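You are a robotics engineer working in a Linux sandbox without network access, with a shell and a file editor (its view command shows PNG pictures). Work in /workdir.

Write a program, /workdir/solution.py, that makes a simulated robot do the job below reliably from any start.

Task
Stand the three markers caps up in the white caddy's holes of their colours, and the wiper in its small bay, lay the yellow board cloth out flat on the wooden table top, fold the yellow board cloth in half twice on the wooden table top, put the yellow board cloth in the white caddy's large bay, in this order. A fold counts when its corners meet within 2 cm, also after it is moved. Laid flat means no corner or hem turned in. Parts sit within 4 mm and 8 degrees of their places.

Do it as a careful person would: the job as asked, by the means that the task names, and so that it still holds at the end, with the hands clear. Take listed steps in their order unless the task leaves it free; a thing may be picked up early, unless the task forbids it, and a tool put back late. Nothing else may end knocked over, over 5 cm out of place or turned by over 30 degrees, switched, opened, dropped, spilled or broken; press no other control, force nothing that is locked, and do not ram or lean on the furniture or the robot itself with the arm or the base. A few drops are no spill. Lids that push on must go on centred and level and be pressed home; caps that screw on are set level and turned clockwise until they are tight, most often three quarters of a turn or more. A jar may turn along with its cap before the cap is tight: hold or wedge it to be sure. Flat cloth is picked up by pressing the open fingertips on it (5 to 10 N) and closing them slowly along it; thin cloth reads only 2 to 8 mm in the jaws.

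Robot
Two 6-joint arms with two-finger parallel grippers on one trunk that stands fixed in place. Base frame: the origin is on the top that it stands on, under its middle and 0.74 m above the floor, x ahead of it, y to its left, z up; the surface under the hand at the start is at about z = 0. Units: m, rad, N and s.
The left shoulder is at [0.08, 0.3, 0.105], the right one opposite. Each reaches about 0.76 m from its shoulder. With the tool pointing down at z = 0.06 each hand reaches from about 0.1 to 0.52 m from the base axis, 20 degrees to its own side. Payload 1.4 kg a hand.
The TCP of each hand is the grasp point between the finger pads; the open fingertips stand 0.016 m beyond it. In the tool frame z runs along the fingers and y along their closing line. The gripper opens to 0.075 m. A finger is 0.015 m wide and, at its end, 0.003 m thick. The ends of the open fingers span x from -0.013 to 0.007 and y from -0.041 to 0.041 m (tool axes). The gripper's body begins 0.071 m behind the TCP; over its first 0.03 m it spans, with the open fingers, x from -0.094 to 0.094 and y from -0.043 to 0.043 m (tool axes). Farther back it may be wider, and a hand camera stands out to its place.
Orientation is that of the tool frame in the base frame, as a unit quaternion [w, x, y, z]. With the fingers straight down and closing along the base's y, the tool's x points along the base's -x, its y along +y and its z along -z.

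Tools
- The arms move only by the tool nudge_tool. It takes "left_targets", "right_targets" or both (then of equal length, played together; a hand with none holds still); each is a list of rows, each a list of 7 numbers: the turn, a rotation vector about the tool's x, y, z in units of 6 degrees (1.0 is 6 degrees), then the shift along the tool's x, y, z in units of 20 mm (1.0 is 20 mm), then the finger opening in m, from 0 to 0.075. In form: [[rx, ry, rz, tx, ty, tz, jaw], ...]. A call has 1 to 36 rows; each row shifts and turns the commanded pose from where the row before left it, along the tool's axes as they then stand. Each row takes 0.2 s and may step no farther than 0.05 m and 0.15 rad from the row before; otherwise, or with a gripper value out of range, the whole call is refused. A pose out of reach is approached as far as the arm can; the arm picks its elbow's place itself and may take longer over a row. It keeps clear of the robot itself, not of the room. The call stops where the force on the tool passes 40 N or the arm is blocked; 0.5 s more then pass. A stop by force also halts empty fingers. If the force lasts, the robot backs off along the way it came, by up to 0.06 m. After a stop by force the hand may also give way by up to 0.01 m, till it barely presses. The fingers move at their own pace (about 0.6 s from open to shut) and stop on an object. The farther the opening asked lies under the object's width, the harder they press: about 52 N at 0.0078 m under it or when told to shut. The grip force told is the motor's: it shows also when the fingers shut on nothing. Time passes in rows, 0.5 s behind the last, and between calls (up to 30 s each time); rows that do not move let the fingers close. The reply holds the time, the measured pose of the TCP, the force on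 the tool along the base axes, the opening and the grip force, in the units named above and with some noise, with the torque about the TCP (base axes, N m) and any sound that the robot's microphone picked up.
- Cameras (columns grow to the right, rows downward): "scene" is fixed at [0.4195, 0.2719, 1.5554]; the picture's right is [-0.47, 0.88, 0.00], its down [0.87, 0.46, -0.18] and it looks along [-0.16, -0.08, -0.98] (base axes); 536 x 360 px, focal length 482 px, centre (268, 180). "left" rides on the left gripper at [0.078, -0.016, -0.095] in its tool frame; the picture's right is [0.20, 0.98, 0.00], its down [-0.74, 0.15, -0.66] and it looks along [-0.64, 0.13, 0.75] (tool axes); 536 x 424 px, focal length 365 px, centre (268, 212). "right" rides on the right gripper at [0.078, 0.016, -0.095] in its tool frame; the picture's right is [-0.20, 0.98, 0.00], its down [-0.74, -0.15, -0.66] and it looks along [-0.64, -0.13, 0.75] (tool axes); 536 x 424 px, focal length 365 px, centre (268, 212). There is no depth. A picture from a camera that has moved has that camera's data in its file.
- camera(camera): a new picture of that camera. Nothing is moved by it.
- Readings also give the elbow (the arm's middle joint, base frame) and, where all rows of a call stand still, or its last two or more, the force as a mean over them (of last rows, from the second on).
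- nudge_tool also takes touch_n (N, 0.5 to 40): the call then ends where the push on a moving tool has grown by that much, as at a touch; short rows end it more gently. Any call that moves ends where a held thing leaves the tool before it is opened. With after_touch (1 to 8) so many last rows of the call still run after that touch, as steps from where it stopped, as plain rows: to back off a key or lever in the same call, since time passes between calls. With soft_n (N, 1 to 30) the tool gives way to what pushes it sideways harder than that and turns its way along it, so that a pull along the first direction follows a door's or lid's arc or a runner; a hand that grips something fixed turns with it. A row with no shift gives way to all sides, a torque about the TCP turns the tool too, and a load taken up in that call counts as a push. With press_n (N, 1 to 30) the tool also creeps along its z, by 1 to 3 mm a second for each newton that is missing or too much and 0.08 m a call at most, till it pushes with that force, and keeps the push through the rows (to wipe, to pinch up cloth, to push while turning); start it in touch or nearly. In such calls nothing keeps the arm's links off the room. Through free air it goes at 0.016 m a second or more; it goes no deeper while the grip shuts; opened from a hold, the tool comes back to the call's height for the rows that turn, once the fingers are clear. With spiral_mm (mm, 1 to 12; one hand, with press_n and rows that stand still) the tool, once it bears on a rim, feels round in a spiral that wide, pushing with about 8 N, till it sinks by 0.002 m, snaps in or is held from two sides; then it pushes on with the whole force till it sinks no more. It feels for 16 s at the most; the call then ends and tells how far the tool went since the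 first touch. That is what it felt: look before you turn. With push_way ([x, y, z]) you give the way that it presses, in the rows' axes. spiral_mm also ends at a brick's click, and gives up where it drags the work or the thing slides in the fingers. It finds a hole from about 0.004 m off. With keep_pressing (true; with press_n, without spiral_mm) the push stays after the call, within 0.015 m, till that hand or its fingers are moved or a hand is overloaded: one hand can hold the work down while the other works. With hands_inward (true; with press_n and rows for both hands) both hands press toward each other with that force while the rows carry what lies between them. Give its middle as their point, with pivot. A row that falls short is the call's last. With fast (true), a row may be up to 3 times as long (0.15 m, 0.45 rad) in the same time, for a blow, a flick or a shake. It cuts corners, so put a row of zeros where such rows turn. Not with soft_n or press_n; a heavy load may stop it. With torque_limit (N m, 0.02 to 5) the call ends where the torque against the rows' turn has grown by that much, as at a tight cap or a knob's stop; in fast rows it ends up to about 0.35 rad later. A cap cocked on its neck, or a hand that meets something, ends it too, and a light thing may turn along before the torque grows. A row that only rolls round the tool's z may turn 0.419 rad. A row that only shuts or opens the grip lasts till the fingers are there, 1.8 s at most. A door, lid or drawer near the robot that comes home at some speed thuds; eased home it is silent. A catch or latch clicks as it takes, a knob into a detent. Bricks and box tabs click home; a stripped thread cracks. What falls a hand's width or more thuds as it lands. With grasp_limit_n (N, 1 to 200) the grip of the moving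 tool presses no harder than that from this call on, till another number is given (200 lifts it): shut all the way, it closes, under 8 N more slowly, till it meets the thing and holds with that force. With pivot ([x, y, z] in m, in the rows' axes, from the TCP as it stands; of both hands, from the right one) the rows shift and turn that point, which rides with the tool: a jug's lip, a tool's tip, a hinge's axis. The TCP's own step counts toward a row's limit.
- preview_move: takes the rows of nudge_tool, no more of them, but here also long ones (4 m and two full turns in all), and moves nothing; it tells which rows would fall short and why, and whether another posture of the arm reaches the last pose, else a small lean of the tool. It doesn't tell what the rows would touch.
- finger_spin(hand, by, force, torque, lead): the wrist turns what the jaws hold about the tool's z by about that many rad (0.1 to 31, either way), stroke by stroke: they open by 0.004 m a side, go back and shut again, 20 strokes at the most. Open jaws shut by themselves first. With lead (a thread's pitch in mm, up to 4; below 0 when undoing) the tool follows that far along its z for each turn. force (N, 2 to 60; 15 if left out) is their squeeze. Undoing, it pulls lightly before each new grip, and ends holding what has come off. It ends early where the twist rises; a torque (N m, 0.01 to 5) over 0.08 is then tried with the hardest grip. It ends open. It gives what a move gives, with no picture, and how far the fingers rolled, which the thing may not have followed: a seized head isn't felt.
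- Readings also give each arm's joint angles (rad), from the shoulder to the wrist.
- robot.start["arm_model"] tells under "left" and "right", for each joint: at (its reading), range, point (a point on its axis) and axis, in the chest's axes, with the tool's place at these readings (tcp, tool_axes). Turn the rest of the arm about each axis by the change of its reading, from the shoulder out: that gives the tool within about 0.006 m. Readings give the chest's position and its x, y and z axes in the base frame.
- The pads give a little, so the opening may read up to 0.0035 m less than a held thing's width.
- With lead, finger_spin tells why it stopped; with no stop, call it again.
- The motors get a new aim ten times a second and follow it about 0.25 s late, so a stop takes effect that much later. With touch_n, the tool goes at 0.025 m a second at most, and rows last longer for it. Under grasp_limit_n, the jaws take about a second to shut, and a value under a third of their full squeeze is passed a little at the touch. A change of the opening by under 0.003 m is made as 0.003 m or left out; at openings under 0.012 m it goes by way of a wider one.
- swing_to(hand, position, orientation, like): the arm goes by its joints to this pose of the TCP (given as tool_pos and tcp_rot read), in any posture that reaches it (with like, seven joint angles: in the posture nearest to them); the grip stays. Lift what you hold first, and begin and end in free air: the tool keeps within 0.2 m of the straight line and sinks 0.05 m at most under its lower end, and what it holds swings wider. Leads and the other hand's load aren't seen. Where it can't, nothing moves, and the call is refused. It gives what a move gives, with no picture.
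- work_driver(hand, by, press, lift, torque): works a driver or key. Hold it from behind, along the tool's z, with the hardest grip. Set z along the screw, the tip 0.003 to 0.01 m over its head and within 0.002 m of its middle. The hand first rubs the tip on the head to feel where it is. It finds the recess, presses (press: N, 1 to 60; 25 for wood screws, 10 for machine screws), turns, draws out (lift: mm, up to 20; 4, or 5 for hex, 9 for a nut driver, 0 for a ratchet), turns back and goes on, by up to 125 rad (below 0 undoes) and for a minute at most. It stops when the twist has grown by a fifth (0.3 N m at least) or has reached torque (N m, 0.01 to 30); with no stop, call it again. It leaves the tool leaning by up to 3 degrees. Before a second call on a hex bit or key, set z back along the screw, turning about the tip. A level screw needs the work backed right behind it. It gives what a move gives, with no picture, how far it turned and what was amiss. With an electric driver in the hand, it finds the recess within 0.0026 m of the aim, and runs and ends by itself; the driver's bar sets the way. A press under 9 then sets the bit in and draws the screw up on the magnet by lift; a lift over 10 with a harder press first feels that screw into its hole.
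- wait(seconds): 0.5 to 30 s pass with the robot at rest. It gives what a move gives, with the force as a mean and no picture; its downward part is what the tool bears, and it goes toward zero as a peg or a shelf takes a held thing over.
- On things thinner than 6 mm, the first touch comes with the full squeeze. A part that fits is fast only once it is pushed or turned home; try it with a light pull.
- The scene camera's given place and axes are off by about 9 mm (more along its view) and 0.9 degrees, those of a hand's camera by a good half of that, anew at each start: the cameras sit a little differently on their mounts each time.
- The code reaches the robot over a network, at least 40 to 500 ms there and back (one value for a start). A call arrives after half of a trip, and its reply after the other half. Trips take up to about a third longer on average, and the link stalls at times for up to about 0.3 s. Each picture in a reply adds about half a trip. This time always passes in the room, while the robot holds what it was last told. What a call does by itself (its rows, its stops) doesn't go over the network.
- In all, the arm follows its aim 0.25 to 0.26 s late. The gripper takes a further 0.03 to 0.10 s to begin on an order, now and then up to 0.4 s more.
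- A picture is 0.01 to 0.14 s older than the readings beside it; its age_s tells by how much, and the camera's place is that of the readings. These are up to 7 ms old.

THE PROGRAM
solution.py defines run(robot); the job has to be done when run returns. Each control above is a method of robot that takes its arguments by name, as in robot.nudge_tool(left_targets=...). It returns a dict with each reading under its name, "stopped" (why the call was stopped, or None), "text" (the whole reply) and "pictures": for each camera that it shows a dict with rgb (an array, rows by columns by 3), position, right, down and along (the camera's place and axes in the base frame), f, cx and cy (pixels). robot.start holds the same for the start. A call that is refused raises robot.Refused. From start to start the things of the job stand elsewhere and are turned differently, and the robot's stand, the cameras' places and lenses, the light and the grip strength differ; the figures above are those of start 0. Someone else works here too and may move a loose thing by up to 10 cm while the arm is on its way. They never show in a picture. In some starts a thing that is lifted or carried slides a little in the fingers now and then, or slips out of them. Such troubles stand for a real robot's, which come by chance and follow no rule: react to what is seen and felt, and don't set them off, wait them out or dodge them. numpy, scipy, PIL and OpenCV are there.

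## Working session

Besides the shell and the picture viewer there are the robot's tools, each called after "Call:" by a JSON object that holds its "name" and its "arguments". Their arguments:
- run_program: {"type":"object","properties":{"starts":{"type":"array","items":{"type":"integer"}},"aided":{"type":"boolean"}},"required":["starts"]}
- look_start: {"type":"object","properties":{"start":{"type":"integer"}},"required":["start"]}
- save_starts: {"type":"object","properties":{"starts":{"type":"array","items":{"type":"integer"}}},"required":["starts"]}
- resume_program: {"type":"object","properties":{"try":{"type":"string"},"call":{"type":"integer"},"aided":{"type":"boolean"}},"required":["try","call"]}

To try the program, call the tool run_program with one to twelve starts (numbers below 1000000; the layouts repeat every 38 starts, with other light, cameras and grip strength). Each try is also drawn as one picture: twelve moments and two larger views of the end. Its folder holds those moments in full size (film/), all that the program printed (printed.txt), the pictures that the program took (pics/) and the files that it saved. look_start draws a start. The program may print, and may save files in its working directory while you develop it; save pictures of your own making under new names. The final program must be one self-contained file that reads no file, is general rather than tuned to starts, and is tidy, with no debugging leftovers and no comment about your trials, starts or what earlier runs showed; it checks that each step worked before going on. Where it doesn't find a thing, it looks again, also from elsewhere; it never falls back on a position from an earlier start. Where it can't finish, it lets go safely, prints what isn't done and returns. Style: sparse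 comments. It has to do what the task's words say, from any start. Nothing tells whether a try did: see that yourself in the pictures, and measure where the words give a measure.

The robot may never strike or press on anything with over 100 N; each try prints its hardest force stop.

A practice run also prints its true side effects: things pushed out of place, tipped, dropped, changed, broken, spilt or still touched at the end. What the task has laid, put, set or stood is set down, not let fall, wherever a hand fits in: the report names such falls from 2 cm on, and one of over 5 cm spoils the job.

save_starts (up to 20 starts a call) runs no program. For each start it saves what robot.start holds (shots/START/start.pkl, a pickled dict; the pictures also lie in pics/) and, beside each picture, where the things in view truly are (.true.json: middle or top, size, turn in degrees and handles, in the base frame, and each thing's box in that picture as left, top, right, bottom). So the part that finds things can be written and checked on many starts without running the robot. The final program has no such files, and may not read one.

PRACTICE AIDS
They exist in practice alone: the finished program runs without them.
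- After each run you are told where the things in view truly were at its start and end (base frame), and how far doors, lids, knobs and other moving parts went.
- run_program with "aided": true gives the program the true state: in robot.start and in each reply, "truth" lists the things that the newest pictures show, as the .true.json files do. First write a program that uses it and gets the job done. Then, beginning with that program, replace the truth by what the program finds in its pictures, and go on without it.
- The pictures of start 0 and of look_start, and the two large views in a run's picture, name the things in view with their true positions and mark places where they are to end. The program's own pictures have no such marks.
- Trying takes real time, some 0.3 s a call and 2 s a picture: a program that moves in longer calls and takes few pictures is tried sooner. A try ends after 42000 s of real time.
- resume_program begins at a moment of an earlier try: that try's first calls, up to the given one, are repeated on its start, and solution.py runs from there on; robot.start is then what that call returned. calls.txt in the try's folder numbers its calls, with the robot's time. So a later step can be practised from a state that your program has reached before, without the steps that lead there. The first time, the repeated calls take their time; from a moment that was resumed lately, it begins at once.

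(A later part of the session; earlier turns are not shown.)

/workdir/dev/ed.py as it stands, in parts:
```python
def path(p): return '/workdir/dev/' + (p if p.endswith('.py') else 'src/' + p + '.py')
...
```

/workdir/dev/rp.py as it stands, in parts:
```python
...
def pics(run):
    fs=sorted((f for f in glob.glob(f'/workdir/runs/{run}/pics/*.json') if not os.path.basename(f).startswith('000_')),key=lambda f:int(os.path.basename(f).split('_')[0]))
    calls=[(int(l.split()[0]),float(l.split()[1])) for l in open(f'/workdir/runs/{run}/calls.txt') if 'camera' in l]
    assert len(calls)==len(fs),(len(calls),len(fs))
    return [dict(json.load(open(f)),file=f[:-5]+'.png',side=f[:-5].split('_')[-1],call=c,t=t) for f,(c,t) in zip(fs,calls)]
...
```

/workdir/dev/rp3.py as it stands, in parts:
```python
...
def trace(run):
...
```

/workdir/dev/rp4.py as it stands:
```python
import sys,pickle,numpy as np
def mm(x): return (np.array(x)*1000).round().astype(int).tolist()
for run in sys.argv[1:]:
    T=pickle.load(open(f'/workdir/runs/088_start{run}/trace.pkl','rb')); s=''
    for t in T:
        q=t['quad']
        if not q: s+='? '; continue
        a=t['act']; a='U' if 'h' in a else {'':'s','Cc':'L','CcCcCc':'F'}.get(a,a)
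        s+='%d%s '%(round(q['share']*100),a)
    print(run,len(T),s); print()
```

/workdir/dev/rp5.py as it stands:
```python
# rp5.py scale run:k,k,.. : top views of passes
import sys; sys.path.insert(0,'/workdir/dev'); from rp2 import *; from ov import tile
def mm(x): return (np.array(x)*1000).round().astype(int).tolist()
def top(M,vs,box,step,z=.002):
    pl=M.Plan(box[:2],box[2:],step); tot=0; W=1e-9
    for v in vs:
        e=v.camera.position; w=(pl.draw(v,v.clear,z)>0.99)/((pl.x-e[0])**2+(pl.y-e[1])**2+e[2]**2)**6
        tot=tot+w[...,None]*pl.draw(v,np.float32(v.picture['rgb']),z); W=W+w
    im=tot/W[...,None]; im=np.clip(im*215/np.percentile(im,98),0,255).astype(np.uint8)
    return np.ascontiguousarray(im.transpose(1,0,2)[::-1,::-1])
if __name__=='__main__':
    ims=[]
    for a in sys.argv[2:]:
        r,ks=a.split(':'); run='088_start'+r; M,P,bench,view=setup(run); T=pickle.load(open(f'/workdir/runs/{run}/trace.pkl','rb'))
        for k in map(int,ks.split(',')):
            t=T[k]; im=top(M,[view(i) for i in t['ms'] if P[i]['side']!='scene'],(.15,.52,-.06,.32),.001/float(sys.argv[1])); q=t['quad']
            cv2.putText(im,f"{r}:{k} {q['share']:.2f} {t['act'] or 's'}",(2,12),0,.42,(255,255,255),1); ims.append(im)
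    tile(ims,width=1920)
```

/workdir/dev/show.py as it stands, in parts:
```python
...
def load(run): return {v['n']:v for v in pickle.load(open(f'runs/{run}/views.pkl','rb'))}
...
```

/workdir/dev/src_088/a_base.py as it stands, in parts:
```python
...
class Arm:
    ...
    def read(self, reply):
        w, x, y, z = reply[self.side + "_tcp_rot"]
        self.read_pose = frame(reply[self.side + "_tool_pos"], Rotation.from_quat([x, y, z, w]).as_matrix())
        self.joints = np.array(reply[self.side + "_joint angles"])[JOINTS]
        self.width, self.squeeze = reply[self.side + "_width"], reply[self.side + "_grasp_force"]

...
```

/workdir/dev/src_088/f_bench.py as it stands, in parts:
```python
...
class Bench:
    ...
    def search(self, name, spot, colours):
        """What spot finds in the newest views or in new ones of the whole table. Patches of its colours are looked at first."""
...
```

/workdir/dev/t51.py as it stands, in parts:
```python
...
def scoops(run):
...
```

View /workdir/view/a.png

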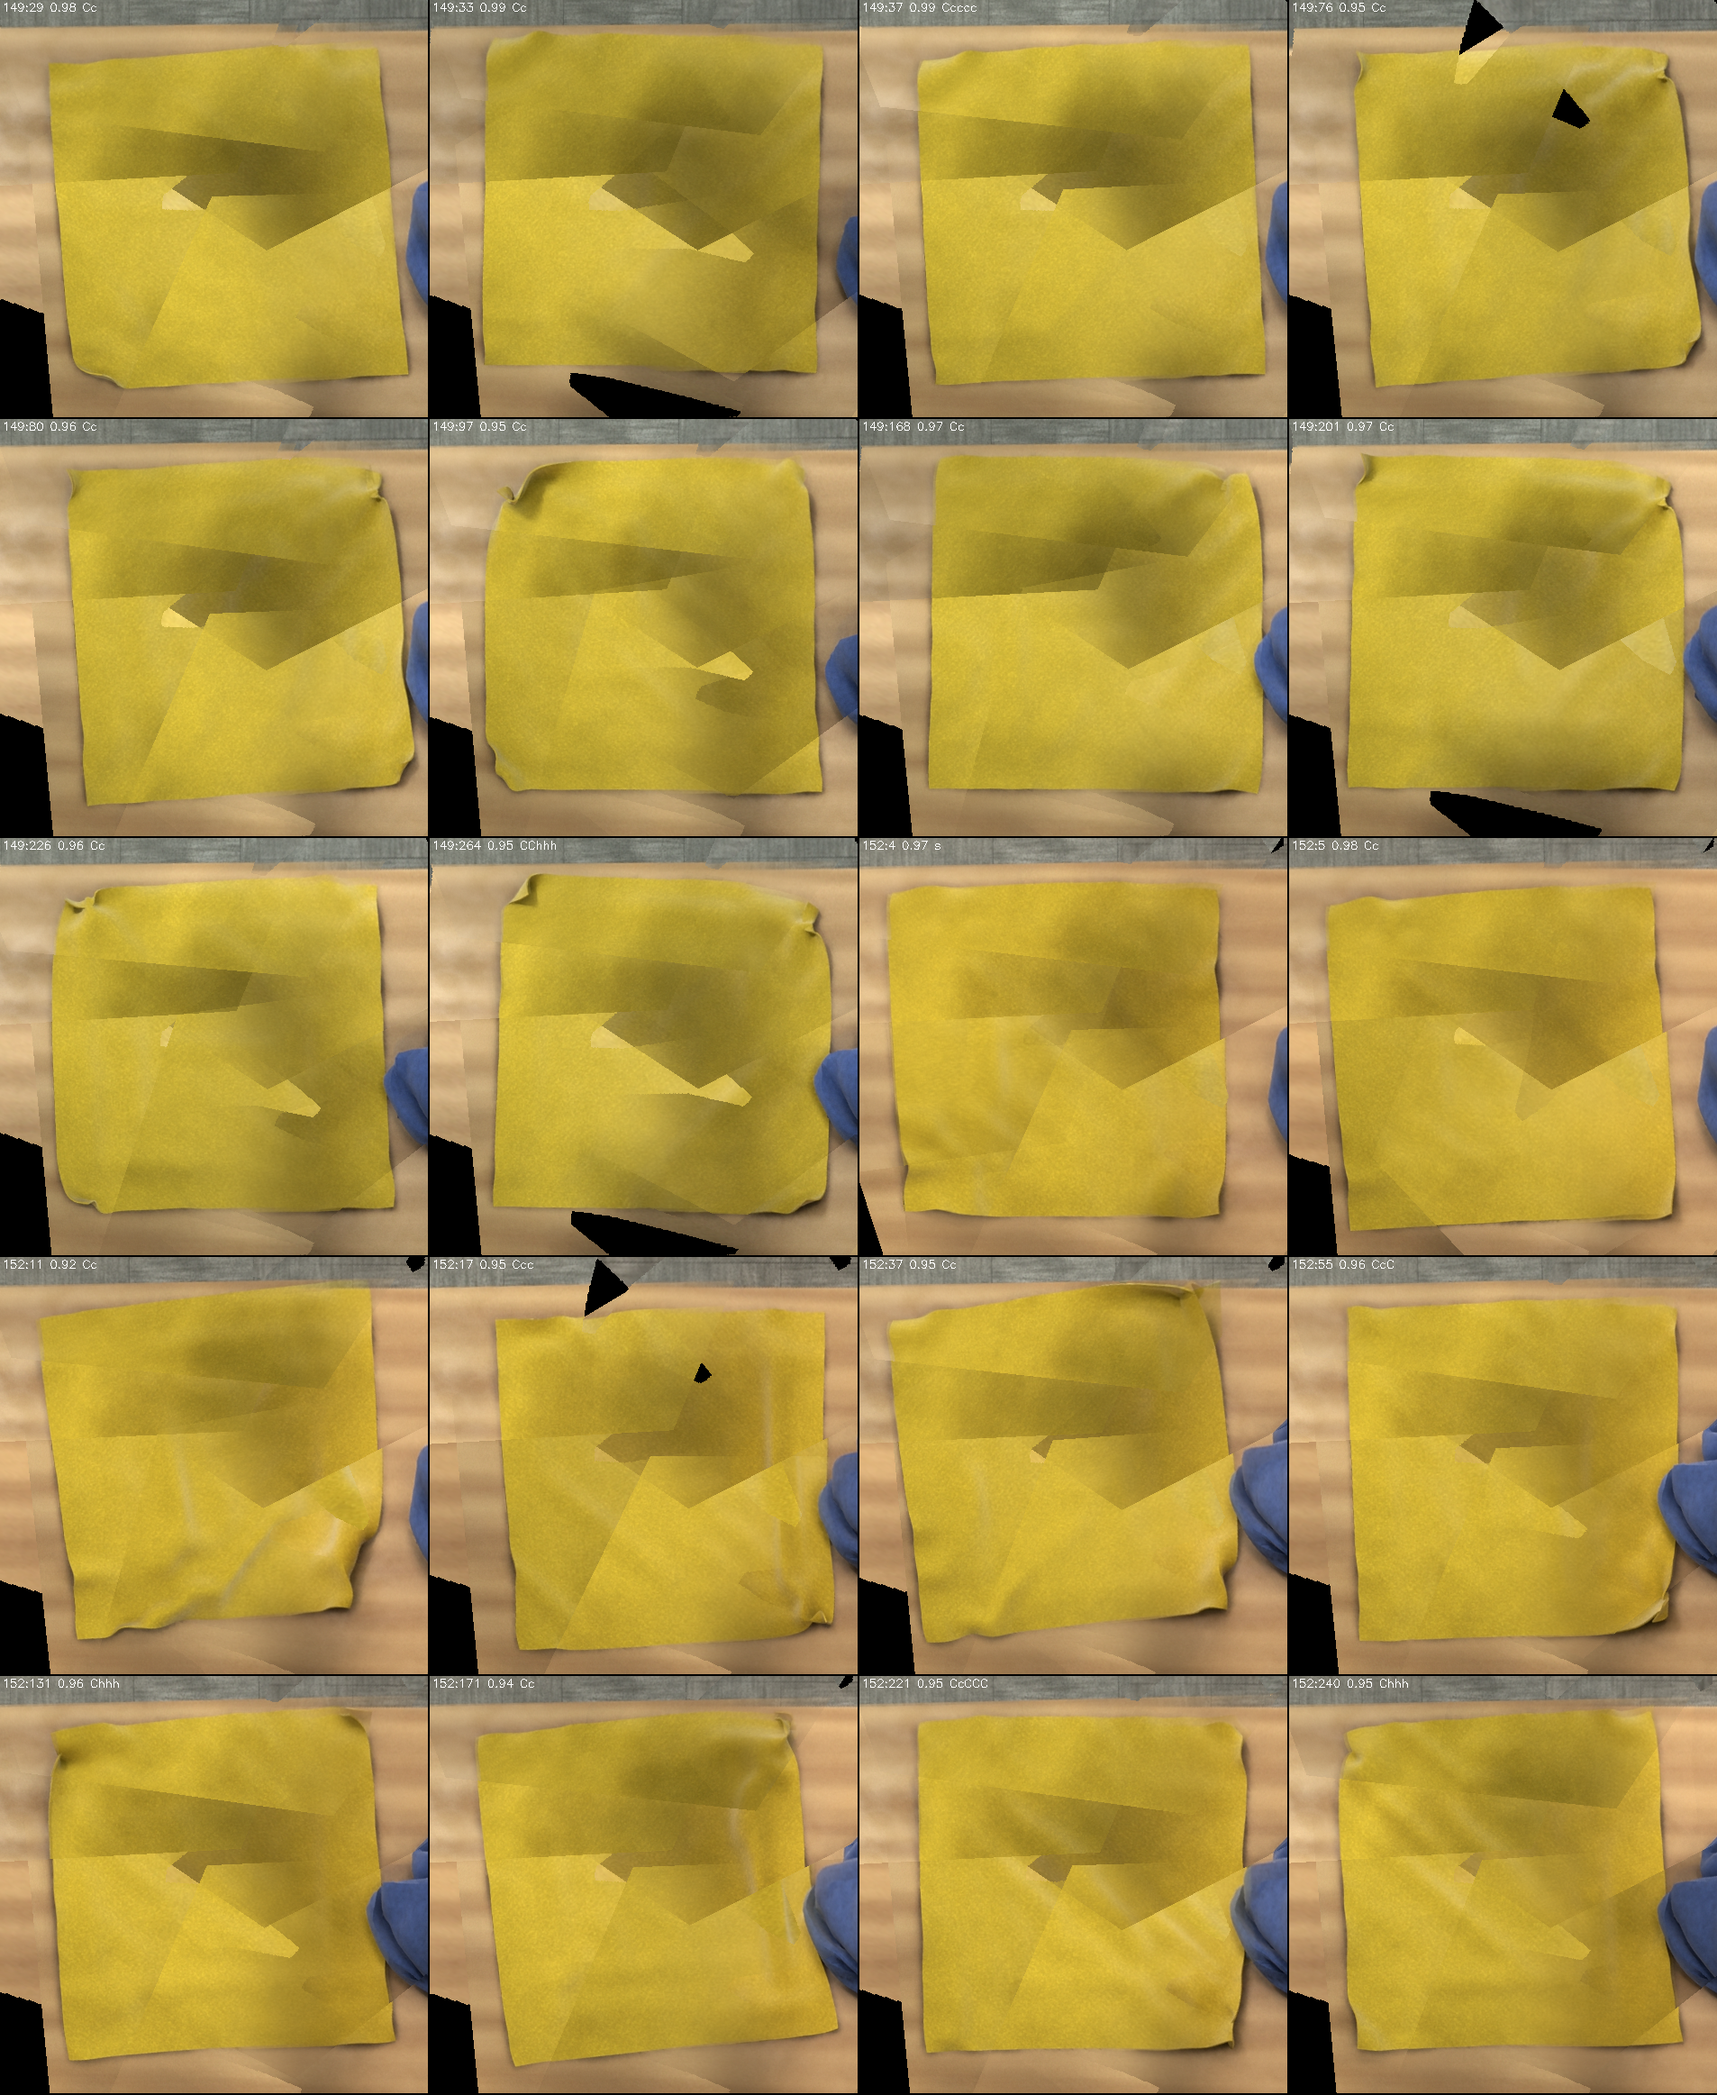

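```bash
cd /workdir && python3 dev/rp4.py 142 143 145 146 147 148 150 151 153; python3 dev/rp5.py 1.0 149:38,40,42,44,46,48,52,54,55,57,58,60,61,63,64,66,67,69,71,73,74,75 152:6,8,9,10,12,13,15,16
```

```text
142 144 31U 7C 82Ccc 96s 98L 97s 97Ccc 98s 99L 96s 97Ccccc 94s 97CcC 97s 99U 2s 25U 12C 55L 86L 87U 6C 52U 13C 50U 9C 83L 95L 95L 94L 94L 93U 12s 31U 3C 55U 12C 87L 33U 9C 83L 86U 16U 12C 95s 97L 95s 97L 97L 97s 97Cccc 97s 98F 50CcCCC 26U 6C 85L 96s 97L 94s 94L 94L 89U 3C 58U 12CC 87CcC 96s 97F 49U 6C 43U 13C 89Ccc 95s 97F 49U 6C 81L 97s 97F 49U 46U 14U 5CC 80Ccccc 80L 80U 21U 11C 87Ccc 94L 91U 7s 32U 7C 51U 10C 86Ccc 96s 97Ccc 96s 96L 98s 98L 98s 97L 45U 5C 78L 95s 97L 92L 96s 97L 96Ccc 93s 98L 97s 97Ccc 93s 98U 13C 80Ccc 97s 97Ccc 94s 96L 96s 97F 49U 11C 74L 96s 97L 97s 98F 50CcCCC 26c 23c 3C 28s 28s 27CC 

143 41 30U 3C 53U 5C 73L 76L 71U 9C 42U 7C 83L 98s 99Ccc 97s 99Ccc 97s 98Ccc 91L 53U 6s 34U 13s 26U 21C 77L 96s 97Ccc 88U 22C 30U 9C 83L 93s 96F 49CcCCC 26c 26c 2C 28s 27s 28CC 

145 105 30U 8C 68L 78CcC 98s 100L 99s 99F 49CcCCC 25c 2C 28s 26s 26s 26U 9C 88Ccc 97s 98L 97s 97L 96s 98L 94s 97L 98s 98L 98s 99U 17C 87L 98s 98L 98s 99CcC 97s 99L 98s 98L 98s 99L 98s 99L 99s 100F 49U 10CC 26U 8C 80L 97s 98Ccc 96s 97L 98s 98L 96L 96L 96U 16C 94s 97L 97s 98L 96s 98F 49U 8C 81Ccc 96s 99L 99s 100L 99s 100L 97s 98Ccc 98s 99L 98s 99U 8C 94L 96L 94L 93U 10C 80CcCc 98s 99F 49U 8C 86L 96L 92U 10C 82L 99s 99L 99s 99F 50CcCCC 26c 2C 29CC 

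146 62 30U 8C 87Ccc 99s 100F 49U 7CC 94s 99Ccc 99s 99L 100s 100L 98L 99s 99CcCcCcCc 92L 99s 98L 96s 99Ccc 98s 99U 2s 50U 12s 29U 27U 6C 83CcCc 83U 7C 23U 8C 80L 97s 98F 50U 6C 17U 12C 78L 97L 97s 99F 48CcCCC 26c 26U 8C 92F 99s 99L 99s 100L 97s 99Ccccc 97s 98F 49CcCCC 26c 2C 27CC 

147 13 29U 8C 64U 15C 70U 4C 88Ccc 97s 98F 49CcCCC 25c ? 26CC 

148 46 30U 6CC 61U 12C 82L 97s 98F 49U 6CC 74L 73U 9C 84Ccccc 94s 96F 50U 6C 91Ccc 96s 98F 49CcCCC 25c 25U 3s 27U 10C 79Ccc 97s 99L 93s 93Ccc 96s 98L 93s 94L 97s 98CcCC 95U 20C 91Ccccc 96s 99F 50CcCCC 25c 2C 27CC 

150 15 31U 7C 64L 63CcC 74CcCC 93s 98L 84L 98L 98s 98F 48CcCCC 25c 3C 27CC 

151 76 31U 4C 82CcCc 50U 16C 57U 11C 81L 98s 98L 98s 99F 49CcCCC 24c 25U 11s 30U 8s 22U 6C 36U 8C 92CcC 93L 93L 93L 90U 8C 75Ccccc 76Ccccc 77L 83L 87L 97s 100L 100s 100F 50U 14C 79Ccc 97s 99L 95s 95L 95L 94U 8CC 91CcC 20U 3C 65CcC 23U 13CC 87L 96s 96L 98s 98F 50U 9C 81L 94s 95L 96L 95L 94U 12C 79Ccc 97s 98F 50CcCCC 26c 26c 2C 29s 28CC 

153 49 30U 4CC 83Ccc 100s 101F 51U 4C 80L 71U 4C 24U 16s 54U 15U 8CC 83L 99s 100L 99s 100F 50U 4CC 65U 7C 66L 81CcCcC 100L 100s 99L 99s 99L 99s 99Cccc 98s 100Ccccc 97L 96s 99F 50U ? 26U 11C 84Ccc 100s 100F 50CcCCC 26c 3C 27CC 
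```

View /workdir/view/a.png

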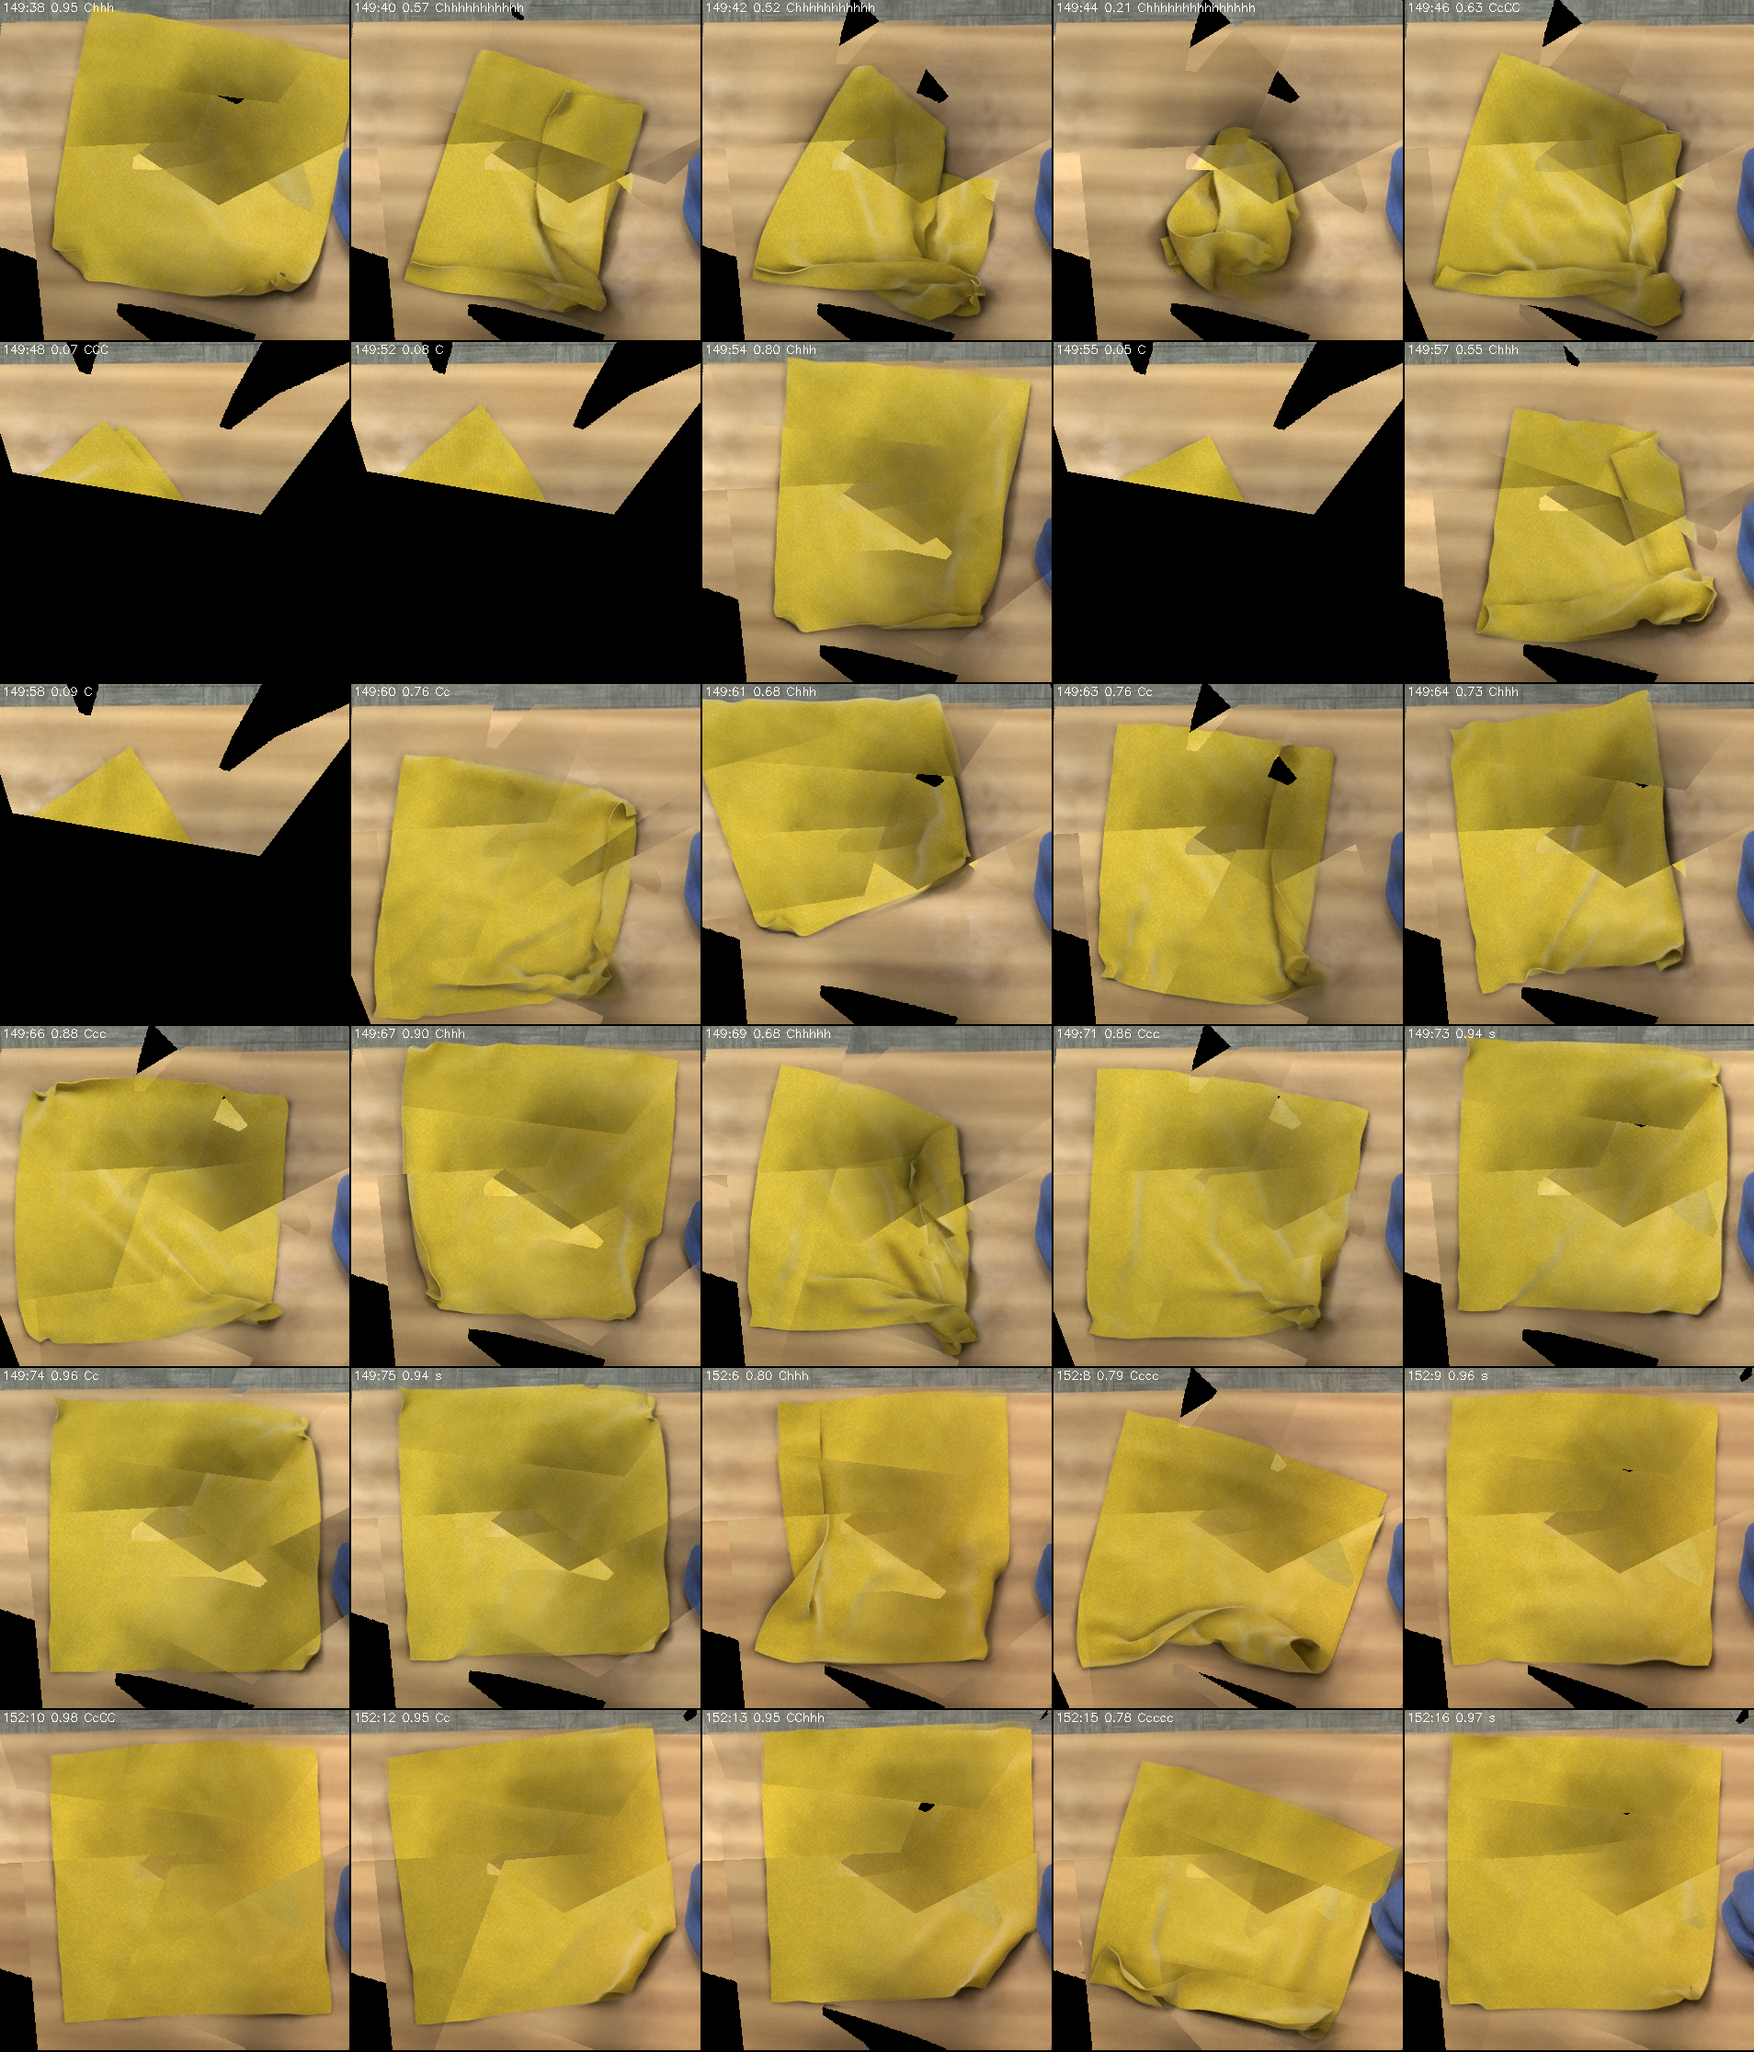

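Call:
{"name": "save_starts", "arguments": {"starts": [149]}}

```text
shots/149: start.pkl, pics/000_scene.true.json, pics/000_right.true.json, pics/000_left.true.json
```

```bash
cd /workdir && python3 - <<'EOF'
import sys,pickle,glob,numpy as np; sys.path.insert(0,'dev'); from rp import *
from collections import Counter,defaultdict
tot=defaultdict(Counter)
for r in range(142,154):
    run=f'088_start{r}'; T=pickle.load(open(f'runs/{run}/trace.pkl','rb')); P=pics(run); c=defaultdict(Counter)
    for t in T:
        a=t.get('act','')
        if not a.startswith('Cc') or 'h' in a or t['quad']['share']<.55: continue
        ps=[P[i] for i in t['cs']]
        if a=='CcCcCc' and ps[2]['position'][2]>.14: side='fold'; nl=nr=1
        else: side='far' if ps[1]['position'][0]>.3 else 'near'; nl,nr=a.count('C'),a.count('c')
        for d in (c,tot): d[side+'L'][nl]+=1; d[side+'R'][nr]+=1
    print(r,{k:[v[i] for i in (1,2,3,4)] for k,v in sorted(c.items())})
print({k:[v[i] for i in (1,2,3,4)] for k,v in sorted(tot.items())})
EOF
```

```text
142 {'farL': [30, 1, 0, 0], 'farR': [18, 10, 1, 2], 'foldL': [6, 0, 0, 0], 'foldR': [6, 0, 0, 0], 'nearL': [14, 1, 0, 0], 'nearR': [15, 0, 0, 0]}
143 {'farL': [7, 0, 0, 0], 'farR': [3, 4, 0, 0], 'foldL': [1, 0, 0, 0], 'foldR': [1, 0, 0, 0], 'nearL': [3, 0, 0, 0], 'nearR': [3, 0, 0, 0]}
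144 {'farL': [47, 1, 2, 0], 'farR': [44, 3, 2, 1], 'foldL': [13, 0, 0, 0], 'foldR': [13, 0, 0, 0], 'nearL': [33, 1, 1, 0], 'nearR': [31, 4, 0, 0]}
145 {'farL': [17, 2, 0, 0], 'farR': [14, 5, 0, 0], 'foldL': [5, 0, 0, 0], 'foldR': [5, 0, 0, 0], 'nearL': [18, 1, 0, 0], 'nearR': [19, 0, 0, 0]}
146 {'farL': [9, 1, 1, 1], 'farR': [5, 4, 1, 2], 'foldL': [4, 0, 0, 0], 'foldR': [4, 0, 0, 0], 'nearL': [5, 0, 0, 0], 'nearR': [5, 0, 0, 0]}
147 {'farL': [1, 0, 0, 0], 'farR': [0, 1, 0, 0], 'foldL': [1, 0, 0, 0], 'foldR': [1, 0, 0, 0]}
148 {'farL': [9, 0, 1, 0], 'farR': [5, 3, 0, 2], 'foldL': [4, 0, 0, 0], 'foldR': [4, 0, 0, 0], 'nearL': [1, 0, 0, 0], 'nearR': [1, 0, 0, 0]}
149 {'farL': [31, 4, 1, 0], 'farR': [22, 11, 0, 3], 'foldL': [3, 0, 0, 0], 'foldR': [3, 0, 0, 0], 'nearL': [71, 1, 1, 0], 'nearR': [70, 3, 0, 0]}
150 {'farL': [1, 0, 1, 0], 'farR': [2, 0, 0, 0], 'foldL': [1, 0, 0, 0], 'foldR': [1, 0, 0, 0], 'nearL': [3, 1, 0, 0], 'nearR': [4, 0, 0, 0]}
151 {'farL': [9, 4, 0, 0], 'farR': [8, 3, 0, 2], 'foldL': [4, 0, 0, 0], 'foldR': [4, 0, 0, 0], 'nearL': [13, 0, 0, 0], 'nearR': [13, 0, 0, 0]}
152 {'farL': [46, 4, 4, 1], 'farR': [33, 11, 5, 6], 'foldL': [1, 0, 0, 0], 'foldR': [1, 0, 0, 0], 'nearL': [44, 5, 0, 4], 'nearR': [46, 3, 0, 4]}
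153 {'farL': [8, 0, 1, 0], 'farR': [4, 3, 1, 1], 'foldL': [4, 0, 0, 0], 'foldR': [4, 0, 0, 0], 'nearL': [4, 0, 0, 0], 'nearR': [4, 0, 0, 0]}
{'farL': [215, 17, 11, 2], 'farR': [158, 58, 10, 19], 'foldL': [47, 0, 0, 0], 'foldR': [47, 0, 0, 0], 'nearL': [209, 10, 2, 4], 'nearR': [211, 10, 0, 4]}
```

```bash
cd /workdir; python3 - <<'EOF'
import glob,re,numpy as np
rows=[]
for f in sorted(glob.glob('runs/08[47]*/log.txt')):
    L=open(f).read().splitlines()
    for i,l in enumerate(L):
        if l.startswith('SCOOP'):
            d=eval(l[6:]); d['run']=f[5:17]
            for k in range(i,0,-1):
                m=re.search(r'%s\d+ \[\s*([-\d.]+)\s+([-\d.]+)\s+([-\d.]+)\s*\]'%d['arm'],L[k])
                if m and 'press_n' in L[k]: d['x'],d['y']=float(m[1]),float(m[2]); break
            rows.append(d)
import pickle; pickle.dump(rows,open('/tmp/scoops.pkl','wb'))
R=[d for d in rows if d['kind']=='spread' and d['arm']=='r' and d['x']>350]
for d in sorted(R,key=lambda d:(d['depth']>16,d['x']))[::2]: print(d['run'][9:],d['n'],'x%d y%d'%(d['x'],d['y']),'dep',d['depth'],'lean',d['lean'],'tilt',d['true_tilt'],'gap',d['true_gap'],'z',d['z'],'w',d['w'],'' if d['held'] else 'MISS')
EOF
```

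```text
125 1351 x352 y-5 dep 16 lean 16 tilt 3.1 gap 8.4 z 1.0 w 0.0 MISS
133 189 x366 y0 dep 16 lean 17 tilt 3.0 gap 9.1 z 0.4 w 1.5 
123 1234 x369 y-13 dep 16 lean 17 tilt 2.9 gap 10.5 z -1.0 w 1.5 
120 492 x371 y-12 dep 16 lean 17 tilt 2.8 gap 9.0 z 0.3 w 1.6 
125 562 x374 y-6 dep 16 lean 16 tilt 3.0 gap 10.3 z 1.2 w 0.0 MISS
128 268 x377 y-2 dep 16 lean 17 tilt 2.9 gap 9.0 z -0.3 w 1.8 
126 241 x379 y0 dep 16 lean 17 tilt 2.7 gap 9.0 z 0.1 w 0.7 
126 552 x381 y11 dep 16 lean 17 tilt 2.7 gap 9.0 z 0.4 w 1.9 
141 444 x382 y39 dep 16 lean 17 tilt 2.7 gap 7.5 z 3.0 w 0.0 MISS
135 1095 x390 y-10 dep 16 lean 17 tilt 2.9 gap 8.8 z 1.8 w 1.7 
129 362 x393 y26 dep 16 lean 17 tilt 2.8 gap 9.0 z 2.0 w 0.0 MISS
122 281 x395 y22 dep 16 lean 17 tilt 2.7 gap 11.0 z -0.3 w 1.5 
124 574 x396 y11 dep 16 lean 17 tilt 2.7 gap 9.7 z -0.1 w 0.0 MISS
135 1267 x397 y15 dep 16 lean 17 tilt 2.7 gap 10.3 z 1.6 w 1.7 
140 634 x401 y0 dep 16 lean 17 tilt 2.5 gap 8.8 z -0.3 w 0.0 MISS
121 810 x402 y74 dep 16 lean 17 tilt 2.3 gap 11.0 z 0.7 w 1.8 
128 1058 x402 y6 dep 16 lean 16 tilt 2.8 gap 5.8 z -1.1 w 1.5 
125 195 x402 y14 dep 16 lean 16 tilt 2.8 gap 8.7 z 0.9 w 0.0 MISS
124 171 x404 y-10 dep 16 lean 17 tilt 2.6 gap 10.9 z -0.6 w 0.0 MISS
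135 579 x406 y16 dep 16 lean 17 tilt 2.2 gap 11.2 z 2.6 w 1.0 
141 941 x406 y22 dep 16 lean 17 tilt 2.8 gap 7.8 z 2.3 w 0.9 
125 828 x408 y-1 dep 16 lean 17 tilt 2.7 gap 9.7 z 0.9 w 0.9 
120 1212 x410 y18 dep 16 lean 17 tilt 2.6 gap 10.0 z -0.3 w 0.5 
127 747 x413 y-6 dep 16 lean 16 tilt 2.6 gap 13.2 z -1.0 w 0.0 MISS
135 326 x415 y36 dep 16 lean 16 tilt 3.5 gap 6.1 z 2.9 w 1.7 
123 204 x415 y2 dep 16 lean 17 tilt 2.7 gap 10.6 z -0.7 w 0.4 
129 190 x418 y6 dep 16 lean 16 tilt 2.8 gap 8.8 z 1.3 w 0.9 
132 215 x418 y41 dep 16 lean 17 tilt 2.9 gap 9.0 z 0.7 w 1.8 
133 1124 x419 y38 dep 16 lean 17 tilt 2.3 gap 11.3 z 0.7 w 0.0 MISS
136 425 x419 y14 dep 16 lean 17 tilt 2.5 gap 6.6 z -1.3 w 1.6 
131 344 x420 y19 dep 16 lean 17 tilt 2.3 gap 9.4 z -0.6 w 0.8 
128 1415 x421 y36 dep 16 lean 17 tilt 2.6 gap 11.1 z -0.1 w 0.8 
121 681 x422 y7 dep 16 lean 17 tilt 2.4 gap 10.7 z -0.0 w 1.0 
129 470 x424 y22 dep 16 lean 17 tilt 2.4 gap 12.1 z 1.5 w 0.7 
128 1283 x427 y36 dep 16 lean 17 tilt 2.4 gap 12.2 z 0.2 w 0.0 MISS
138 1198 x428 y108 dep 16 lean 29 tilt 2.4 gap 10.7 z 2.7 w 1.7 
118 646 x428 y41 dep 16 lean 17 tilt 2.4 gap 8.4 z 1.3 w 0.7 
139 913 x429 y-1 dep 16 lean 17 tilt 2.5 gap 10.5 z 0.3 w 1.6 
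124 1100 x430 y111 dep 16 lean 29 tilt 2.1 gap 9.2 z 1.8 w 0.0 MISS
136 838 x430 y53 dep 16 lean 17 tilt 2.7 gap 7.9 z -0.9 w 1.6 
139 618 x431 y18 dep 16 lean 17 tilt 2.8 gap 7.8 z 0.0 w 1.6 
141 533 x434 y17 dep 16 lean 17 tilt 2.5 gap 10.4 z 3.2 w 0.0 MISS
129 911 x436 y33 dep 16 lean 16 tilt 3.0 gap 9.9 z 1.9 w 1.6 
122 943 x437 y18 dep 16 lean 17 tilt 1.9 gap 10.4 z -0.1 w 0.4 
133 1387 x438 y15 dep 16 lean 17 tilt 2.4 gap 12.6 z -0.1 w 1.5 
133 288 x439 y-6 dep 16 lean 17 tilt 2.8 gap 7.7 z -0.7 w 1.5 
122 807 x441 y-27 dep 16 lean 17 tilt 2.0 gap 13.4 z -0.9 w 0.0 MISS
122 608 x441 y37 dep 16 lean 16 tilt 2.6 gap 10.7 z -0.3 w 0.0 MISS
132 565 x443 y1 dep 16 lean 17 tilt 2.5 gap 9.9 z 0.8 w 1.4 
139 1090 x444 y6 dep 16 lean 17 tilt 3.2 gap 6.0 z -0.7 w 1.6 
126 1311 x444 y63 dep 16 lean 21 tilt 2.8 gap 8.8 z 0.2 w 0.0 MISS
140 440 x444 y22 dep 16 lean 17 tilt 2.0 gap 10.3 z -0.3 w 0.9 
121 578 x445 y60 dep 16 lean 21 tilt 2.7 gap 9.6 z 1.0 w 0.8 
134 214 x446 y23 dep 16 lean 17 tilt 2.5 gap 10.6 z -1.2 w 1.0 
139 792 x447 y-30 dep 16 lean 17 tilt 2.5 gap 9.8 z -0.1 w 0.8 
136 188 x447 y3 dep 16 lean 17 tilt 2.4 gap 11.1 z -0.3 w 1.6 
123 1482 x448 y4 dep 16 lean 17 tilt 2.6 gap 10.3 z -1.1 w 1.9 
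132 389 x450 y34 dep 16 lean 18 tilt 1.3 gap 13.2 z 3.8 w 0.0 MISS
138 179 x450 y91 dep 16 lean 29 tilt 2.3 gap 12.8 z 2.2 w 1.7 
137 1285 x452 y15 dep 16 lean 17 tilt 2.3 gap 8.6 z 4.1 w 0.0 MISS
141 670 x453 y42 dep 16 lean 25 tilt 3.0 gap 8.4 z 3.4 w 1.9 
141 1492 x455 y-5 dep 16 lean 17 tilt 2.6 gap 7.3 z 2.8 w 1.5 
130 727 x456 y33 dep 16 lean 17 tilt 2.7 gap 10.9 z -2.1 w 0.0 MISS
121 414 x456 y36 dep 16 lean 21 tilt 2.6 gap 8.4 z -0.2 w 1.5 
128 536 x457 y77 dep 16 lean 25 tilt 2.3 gap 9.0 z -0.2 w 1.5 
135 846 x457 y-7 dep 16 lean 18 tilt 1.0 gap 14.4 z 8.6 w 0.0 MISS
129 1083 x458 y18 dep 16 lean 21 tilt 2.5 gap 9.6 z 2.3 w 0.0 MISS
126 722 x459 y12 dep 16 lean 17 tilt 2.6 gap 9.9 z -0.4 w 1.9 
118 541 x459 y81 dep 16 lean 29 tilt 2.5 gap 8.0 z 0.7 w 0.7 
129 1256 x460 y-14 dep 16 lean 17 tilt 1.8 gap 9.3 z 2.2 w 1.6 
132 419 x461 y-10 dep 16 lean 17 tilt 1.7 gap 11.3 z 0.6 w 0.3 
138 316 x463 y0 dep 16 lean 17 tilt 2.9 gap 8.7 z 0.0 w 0.0 MISS
133 519 x464 y43 dep 16 lean 21 tilt 2.5 gap 11.3 z -0.5 w 0.3 
137 861 x465 y28 dep 16 lean 31 tilt -1.4 gap 21.6 z 36.4 w 2.0 
133 590 x465 y41 dep 16 lean 21 tilt 2.7 gap 8.7 z -0.8 w 1.8 
136 1377 x465 y27 dep 16 lean 16 tilt 3.2 gap 7.1 z -0.3 w 1.6 
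126 321 x467 y16 dep 16 lean 17 tilt 1.9 gap 12.7 z 0.2 w 0.0 MISS
119 334 x468 y20 dep 16 lean 17 tilt 2.7 gap 11.6 z -1.0 w 1.5 
139 952 x469 y47 dep 16 lean 33 tilt 2.4 gap 9.3 z 1.1 w 1.6 
136 1138 x469 y19 dep 16 lean 17 tilt 2.3 gap 11.2 z -0.8 w 1.6 
125 613 x471 y21 dep 16 lean 21 tilt 2.6 gap 7.3 z 0.7 w 2.1 
136 1003 x471 y12 dep 16 lean 17 tilt 2.3 gap 10.2 z -1.2 w 0.0 MISS
136 1514 x471 y17 dep 16 lean 17 tilt 2.5 gap 9.9 z -1.0 w 1.1 
138 379 x472 y27 dep 16 lean 25 tilt 2.4 gap 10.6 z 0.5 w 0.0 MISS
129 1296 x473 y46 dep 16 lean 33 tilt 2.4 gap 8.6 z 3.2 w 1.8 
141 1574 x474 y15 dep 16 lean 22 tilt 1.9 gap 13.7 z 4.3 w 0.0 MISS
137 374 x474 y32 dep 16 lean 26 tilt 0.8 gap 15.3 z 6.8 w 0.0 MISS
120 1456 x475 y43 dep 16 lean 25 tilt 2.7 gap 8.2 z -0.6 w 1.6 
130 808 x475 y33 dep 16 lean 25 tilt 2.6 gap 9.9 z -2.6 w 1.5 
138 1235 x476 y13 dep 16 lean 21 tilt 2.2 gap 10.2 z -0.1 w 0.0 MISS
123 1115 x477 y26 dep 16 lean 24 tilt 2.7 gap 9.1 z -1.0 w 1.9 
137 780 x477 y23 dep 16 lean 27 tilt 4.6 gap -1.4 z 1.5 w 1.5 
126 756 x477 y31 dep 16 lean 28 tilt 3.2 gap 7.8 z -0.0 w 2.0 
130 844 x478 y9 dep 16 lean 21 tilt 3.1 gap 8.8 z -2.7 w 1.7 
123 255 x478 y30 dep 16 lean 29 tilt 2.4 gap 9.5 z -0.6 w 1.9 
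123 992 x479 y30 dep 16 lean 29 tilt 2.6 gap 8.9 z -0.5 w 1.9 
137 1330 x479 y31 dep 16 lean 29 tilt 2.8 gap 8.7 z 1.5 w 1.9 
127 834 x480 y10 dep 16 lean 25 tilt 2.7 gap 9.4 z -0.7 w 1.6 
132 527 x480 y33 dep 16 lean 29 tilt 2.3 gap 10.2 z 1.7 w 1.8 
122 366 x481 y9 dep 16 lean 17 tilt 2.7 gap 9.4 z -0.3 w 1.5 
126 279 x481 y34 dep 16 lean 29 tilt 2.1 gap 10.3 z 0.7 w 0.0 MISS
141 1531 x481 y23 dep 16 lean 29 tilt 2.6 gap 8.3 z 4.7 w 1.9 
136 1066 x481 y48 dep 16 lean 28 tilt 3.0 gap 6.8 z -0.3 w 1.8 
132 994 x483 y31 dep 16 lean 29 tilt 1.8 gap 11.6 z 1.8 w 1.8 
128 448 x484 y31 dep 16 lean 24 tilt 2.5 gap 9.1 z -1.5 w 1.5 
123 350 x484 y32 dep 16 lean 33 tilt 2.4 gap 8.6 z 0.0 w 1.9 
138 271 x485 y26 dep 16 lean 32 tilt 3.1 gap 8.3 z -0.0 w 0.0 MISS
136 964 x487 y32 dep 16 lean 24 tilt 3.8 gap 6.8 z 0.2 w 1.6 
118 304 x489 y-2 dep 16 lean 21 tilt 3.0 gap 8.5 z -0.4 w 0.0 MISS
118 1261 x491 y26 dep 16 lean 24 tilt 3.1 gap 6.6 z 1.4 w 0.0 MISS
125 1357 x356 y-6 dep 18 lean 17 tilt 2.7 gap 9.7 z 1.2 w 0.0 MISS
125 568 x375 y-11 dep 18 lean 16 tilt 2.8 gap 8.1 z 0.7 w 0.0 MISS
127 191 x380 y-8 dep 18 lean 17 tilt 3.1 gap 9.9 z -0.8 w 0.0 MISS
118 223 x390 y5 dep 18 lean 17 tilt 2.6 gap 8.6 z 0.1 w 1.4 
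129 368 x397 y23 dep 18 lean 17 tilt 2.5 gap 9.0 z 1.8 w 1.8 
124 580 x399 y8 dep 18 lean 16 tilt 2.5 gap 9.2 z -0.4 w 1.4 
122 1489 x402 y-12 dep 18 lean 16 tilt 2.7 gap 9.4 z -1.2 w 1.5 
140 640 x407 y-4 dep 18 lean 17 tilt 2.3 gap 9.9 z -0.1 w 0.0 MISS
138 698 x408 y4 dep 18 lean 17 tilt 2.4 gap 9.9 z 0.1 w 1.7 
125 201 x410 y12 dep 18 lean 17 tilt 2.4 gap 10.2 z 0.9 w 1.8 
139 1451 x411 y-14 dep 18 lean 17 tilt 2.4 gap 12.9 z -0.5 w 0.0 MISS
139 1457 x412 y-14 dep 20 lean 17 tilt 2.4 gap 8.5 z -0.3 w 2.0 
127 430 x418 y4 dep 18 lean 17 tilt 2.7 gap 9.1 z -0.8 w 1.6 
121 191 x418 y22 dep 20 lean 17 tilt 2.1 gap 10.9 z 0.5 w 1.5 
133 1130 x421 y37 dep 18 lean 17 tilt 2.3 gap 13.8 z 0.3 w 0.0 MISS
119 798 x428 y23 dep 18 lean 17 tilt 2.5 gap 10.1 z -1.4 w 1.5 
130 301 x430 y29 dep 20 lean 17 tilt 2.6 gap 10.9 z -1.6 w 1.9 
137 302 x434 y8 dep 18 lean 17 tilt 2.9 gap 8.9 z 0.4 w 1.7 
130 509 x437 y59 dep 18 lean 17 tilt 2.6 gap 10.0 z -1.7 w 0.0 MISS
130 521 x438 y58 dep 22 lean 17 tilt 2.8 gap 9.0 z -1.8 w 1.9 
141 545 x440 y18 dep 20 lean 16 tilt 3.2 gap 8.6 z 2.5 w 1.5 
124 1106 x441 y112 dep 18 lean 33 tilt 2.1 gap 11.4 z 1.6 w 1.4 
122 1398 x442 y40 dep 18 lean 17 tilt 2.2 gap 10.7 z 0.9 w 1.1 
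141 1391 x444 y26 dep 18 lean 17 tilt 1.8 gap 11.9 z 6.1 w 0.0 MISS
118 1180 x446 y28 dep 20 lean 17 tilt 2.2 gap 9.2 z 0.2 w 0.0 MISS
122 813 x446 y-30 dep 18 lean 17 tilt 2.2 gap 12.0 z -0.7 w 1.5 
126 1317 x448 y62 dep 18 lean 21 tilt 2.4 gap 11.3 z 0.1 w 1.5 
139 875 x449 y32 dep 18 lean 17 tilt 2.5 gap 9.2 z 0.2 w 1.2 
118 1186 x450 y26 dep 22 lean 17 tilt 2.1 gap 9.0 z -0.5 w 1.8 
126 637 x450 y17 dep 18 lean 17 tilt 2.7 gap 9.2 z -0.1 w 0.0 MISS
124 496 x451 y12 dep 18 lean 17 tilt 2.5 gap 8.3 z -0.2 w 0.0 MISS
128 568 x451 y-24 dep 18 lean 16 tilt 2.6 gap 10.0 z -0.7 w 1.5 
126 643 x453 y15 dep 20 lean 17 tilt 2.5 gap 11.1 z -0.0 w 1.7 
124 502 x453 y10 dep 20 lean 17 tilt 2.4 gap 10.8 z 0.1 w 0.3 
130 733 x457 y33 dep 18 lean 17 tilt 2.6 gap 9.2 z -2.3 w 2.1 
135 858 x460 y-6 dep 20 lean 17 tilt 1.9 gap 10.8 z 3.5 w 1.7 
126 327 x461 y16 dep 18 lean 17 tilt 1.7 gap 12.8 z 0.8 w 0.0 MISS
129 1090 x462 y16 dep 18 lean 21 tilt 2.6 gap 8.7 z 2.0 w 1.6 
132 898 x463 y-1 dep 18 lean 17 tilt 2.8 gap 10.8 z 0.6 w 1.8 
123 304 x465 y16 dep 18 lean 17 tilt 2.5 gap 10.9 z -0.4 w 0.0 MISS
138 323 x466 y-1 dep 18 lean 17 tilt 2.2 gap 11.4 z 0.0 w 0.0 MISS
131 938 x467 y-2 dep 18 lean 16 tilt 2.8 gap 8.5 z -2.2 w 2.0 
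129 790 x468 y9 dep 18 lean 21 tilt 2.2 gap 8.0 z 2.2 w 1.6 
141 716 x470 y4 dep 18 lean 18 tilt 0.8 gap 18.2 z 4.5 w 0.0 MISS
141 1580 x473 y16 dep 18 lean 22 tilt 1.1 gap 13.9 z 9.7 w 0.0 MISS
129 589 x474 y35 dep 18 lean 29 tilt 0.9 gap 12.6 z 8.8 w 0.0 MISS
141 1586 x477 y16 dep 20 lean 25 tilt 1.9 gap 9.6 z 4.5 w 0.0 MISS
129 595 x479 y31 dep 20 lean 29 tilt 1.9 gap 9.6 z 3.7 w 1.6 
138 392 x479 y26 dep 20 lean 25 tilt 2.6 gap 9.6 z 0.1 w 0.0 MISS
126 285 x479 y35 dep 18 lean 29 tilt 2.6 gap 9.8 z 0.5 w 2.0 
136 1009 x479 y12 dep 18 lean 17 tilt 2.2 gap 11.0 z -0.5 w 0.0 MISS
136 1015 x480 y10 dep 20 lean 17 tilt 2.5 gap 10.5 z -1.0 w 0.0 MISS
132 856 x482 y17 dep 18 lean 29 tilt 2.2 gap 9.6 z 1.6 w 1.8 
129 1145 x482 y35 dep 20 lean 37 tilt 1.8 gap 11.9 z 4.4 w 0.0 MISS
137 387 x484 y33 dep 20 lean 32 tilt 3.3 gap 7.0 z 1.3 w 1.9 
138 398 x484 y24 dep 22 lean 29 tilt 2.4 gap 11.1 z 0.2 w 1.7 
128 319 x485 y24 dep 20 lean 25 tilt 2.2 gap 13.9 z -0.6 w 2.0 
122 1318 x486 y16 dep 18 lean 21 tilt 2.4 gap 11.4 z -0.7 w 0.0 MISS
141 728 x488 y5 dep 22 lean 26 tilt 1.7 gap 13.1 z 3.6 w 1.9 
118 1279 x488 y21 dep 22 lean 25 tilt 2.4 gap 10.1 z -0.0 w 1.8 
129 1151 x490 y38 dep 22 lean 33 tilt 0.6 gap 15.8 z 4.3 w 2.1 
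118 310 x491 y-3 dep 18 lean 21 tilt 2.5 gap 10.4 z -0.2 w 0.0 MISS
118 1273 x491 y23 dep 20 lean 25 tilt 2.3 gap 13.5 z 0.7 w 0.0 MISS
118 316 x497 y-3 dep 20 lean 21 tilt 2.1 gap 13.2 z -0.4 w 0.0 MISS
118 322 x518 y1 dep 22 lean 21 tilt 2.5 gap 10.3 z -0.3 w 1.8 
```

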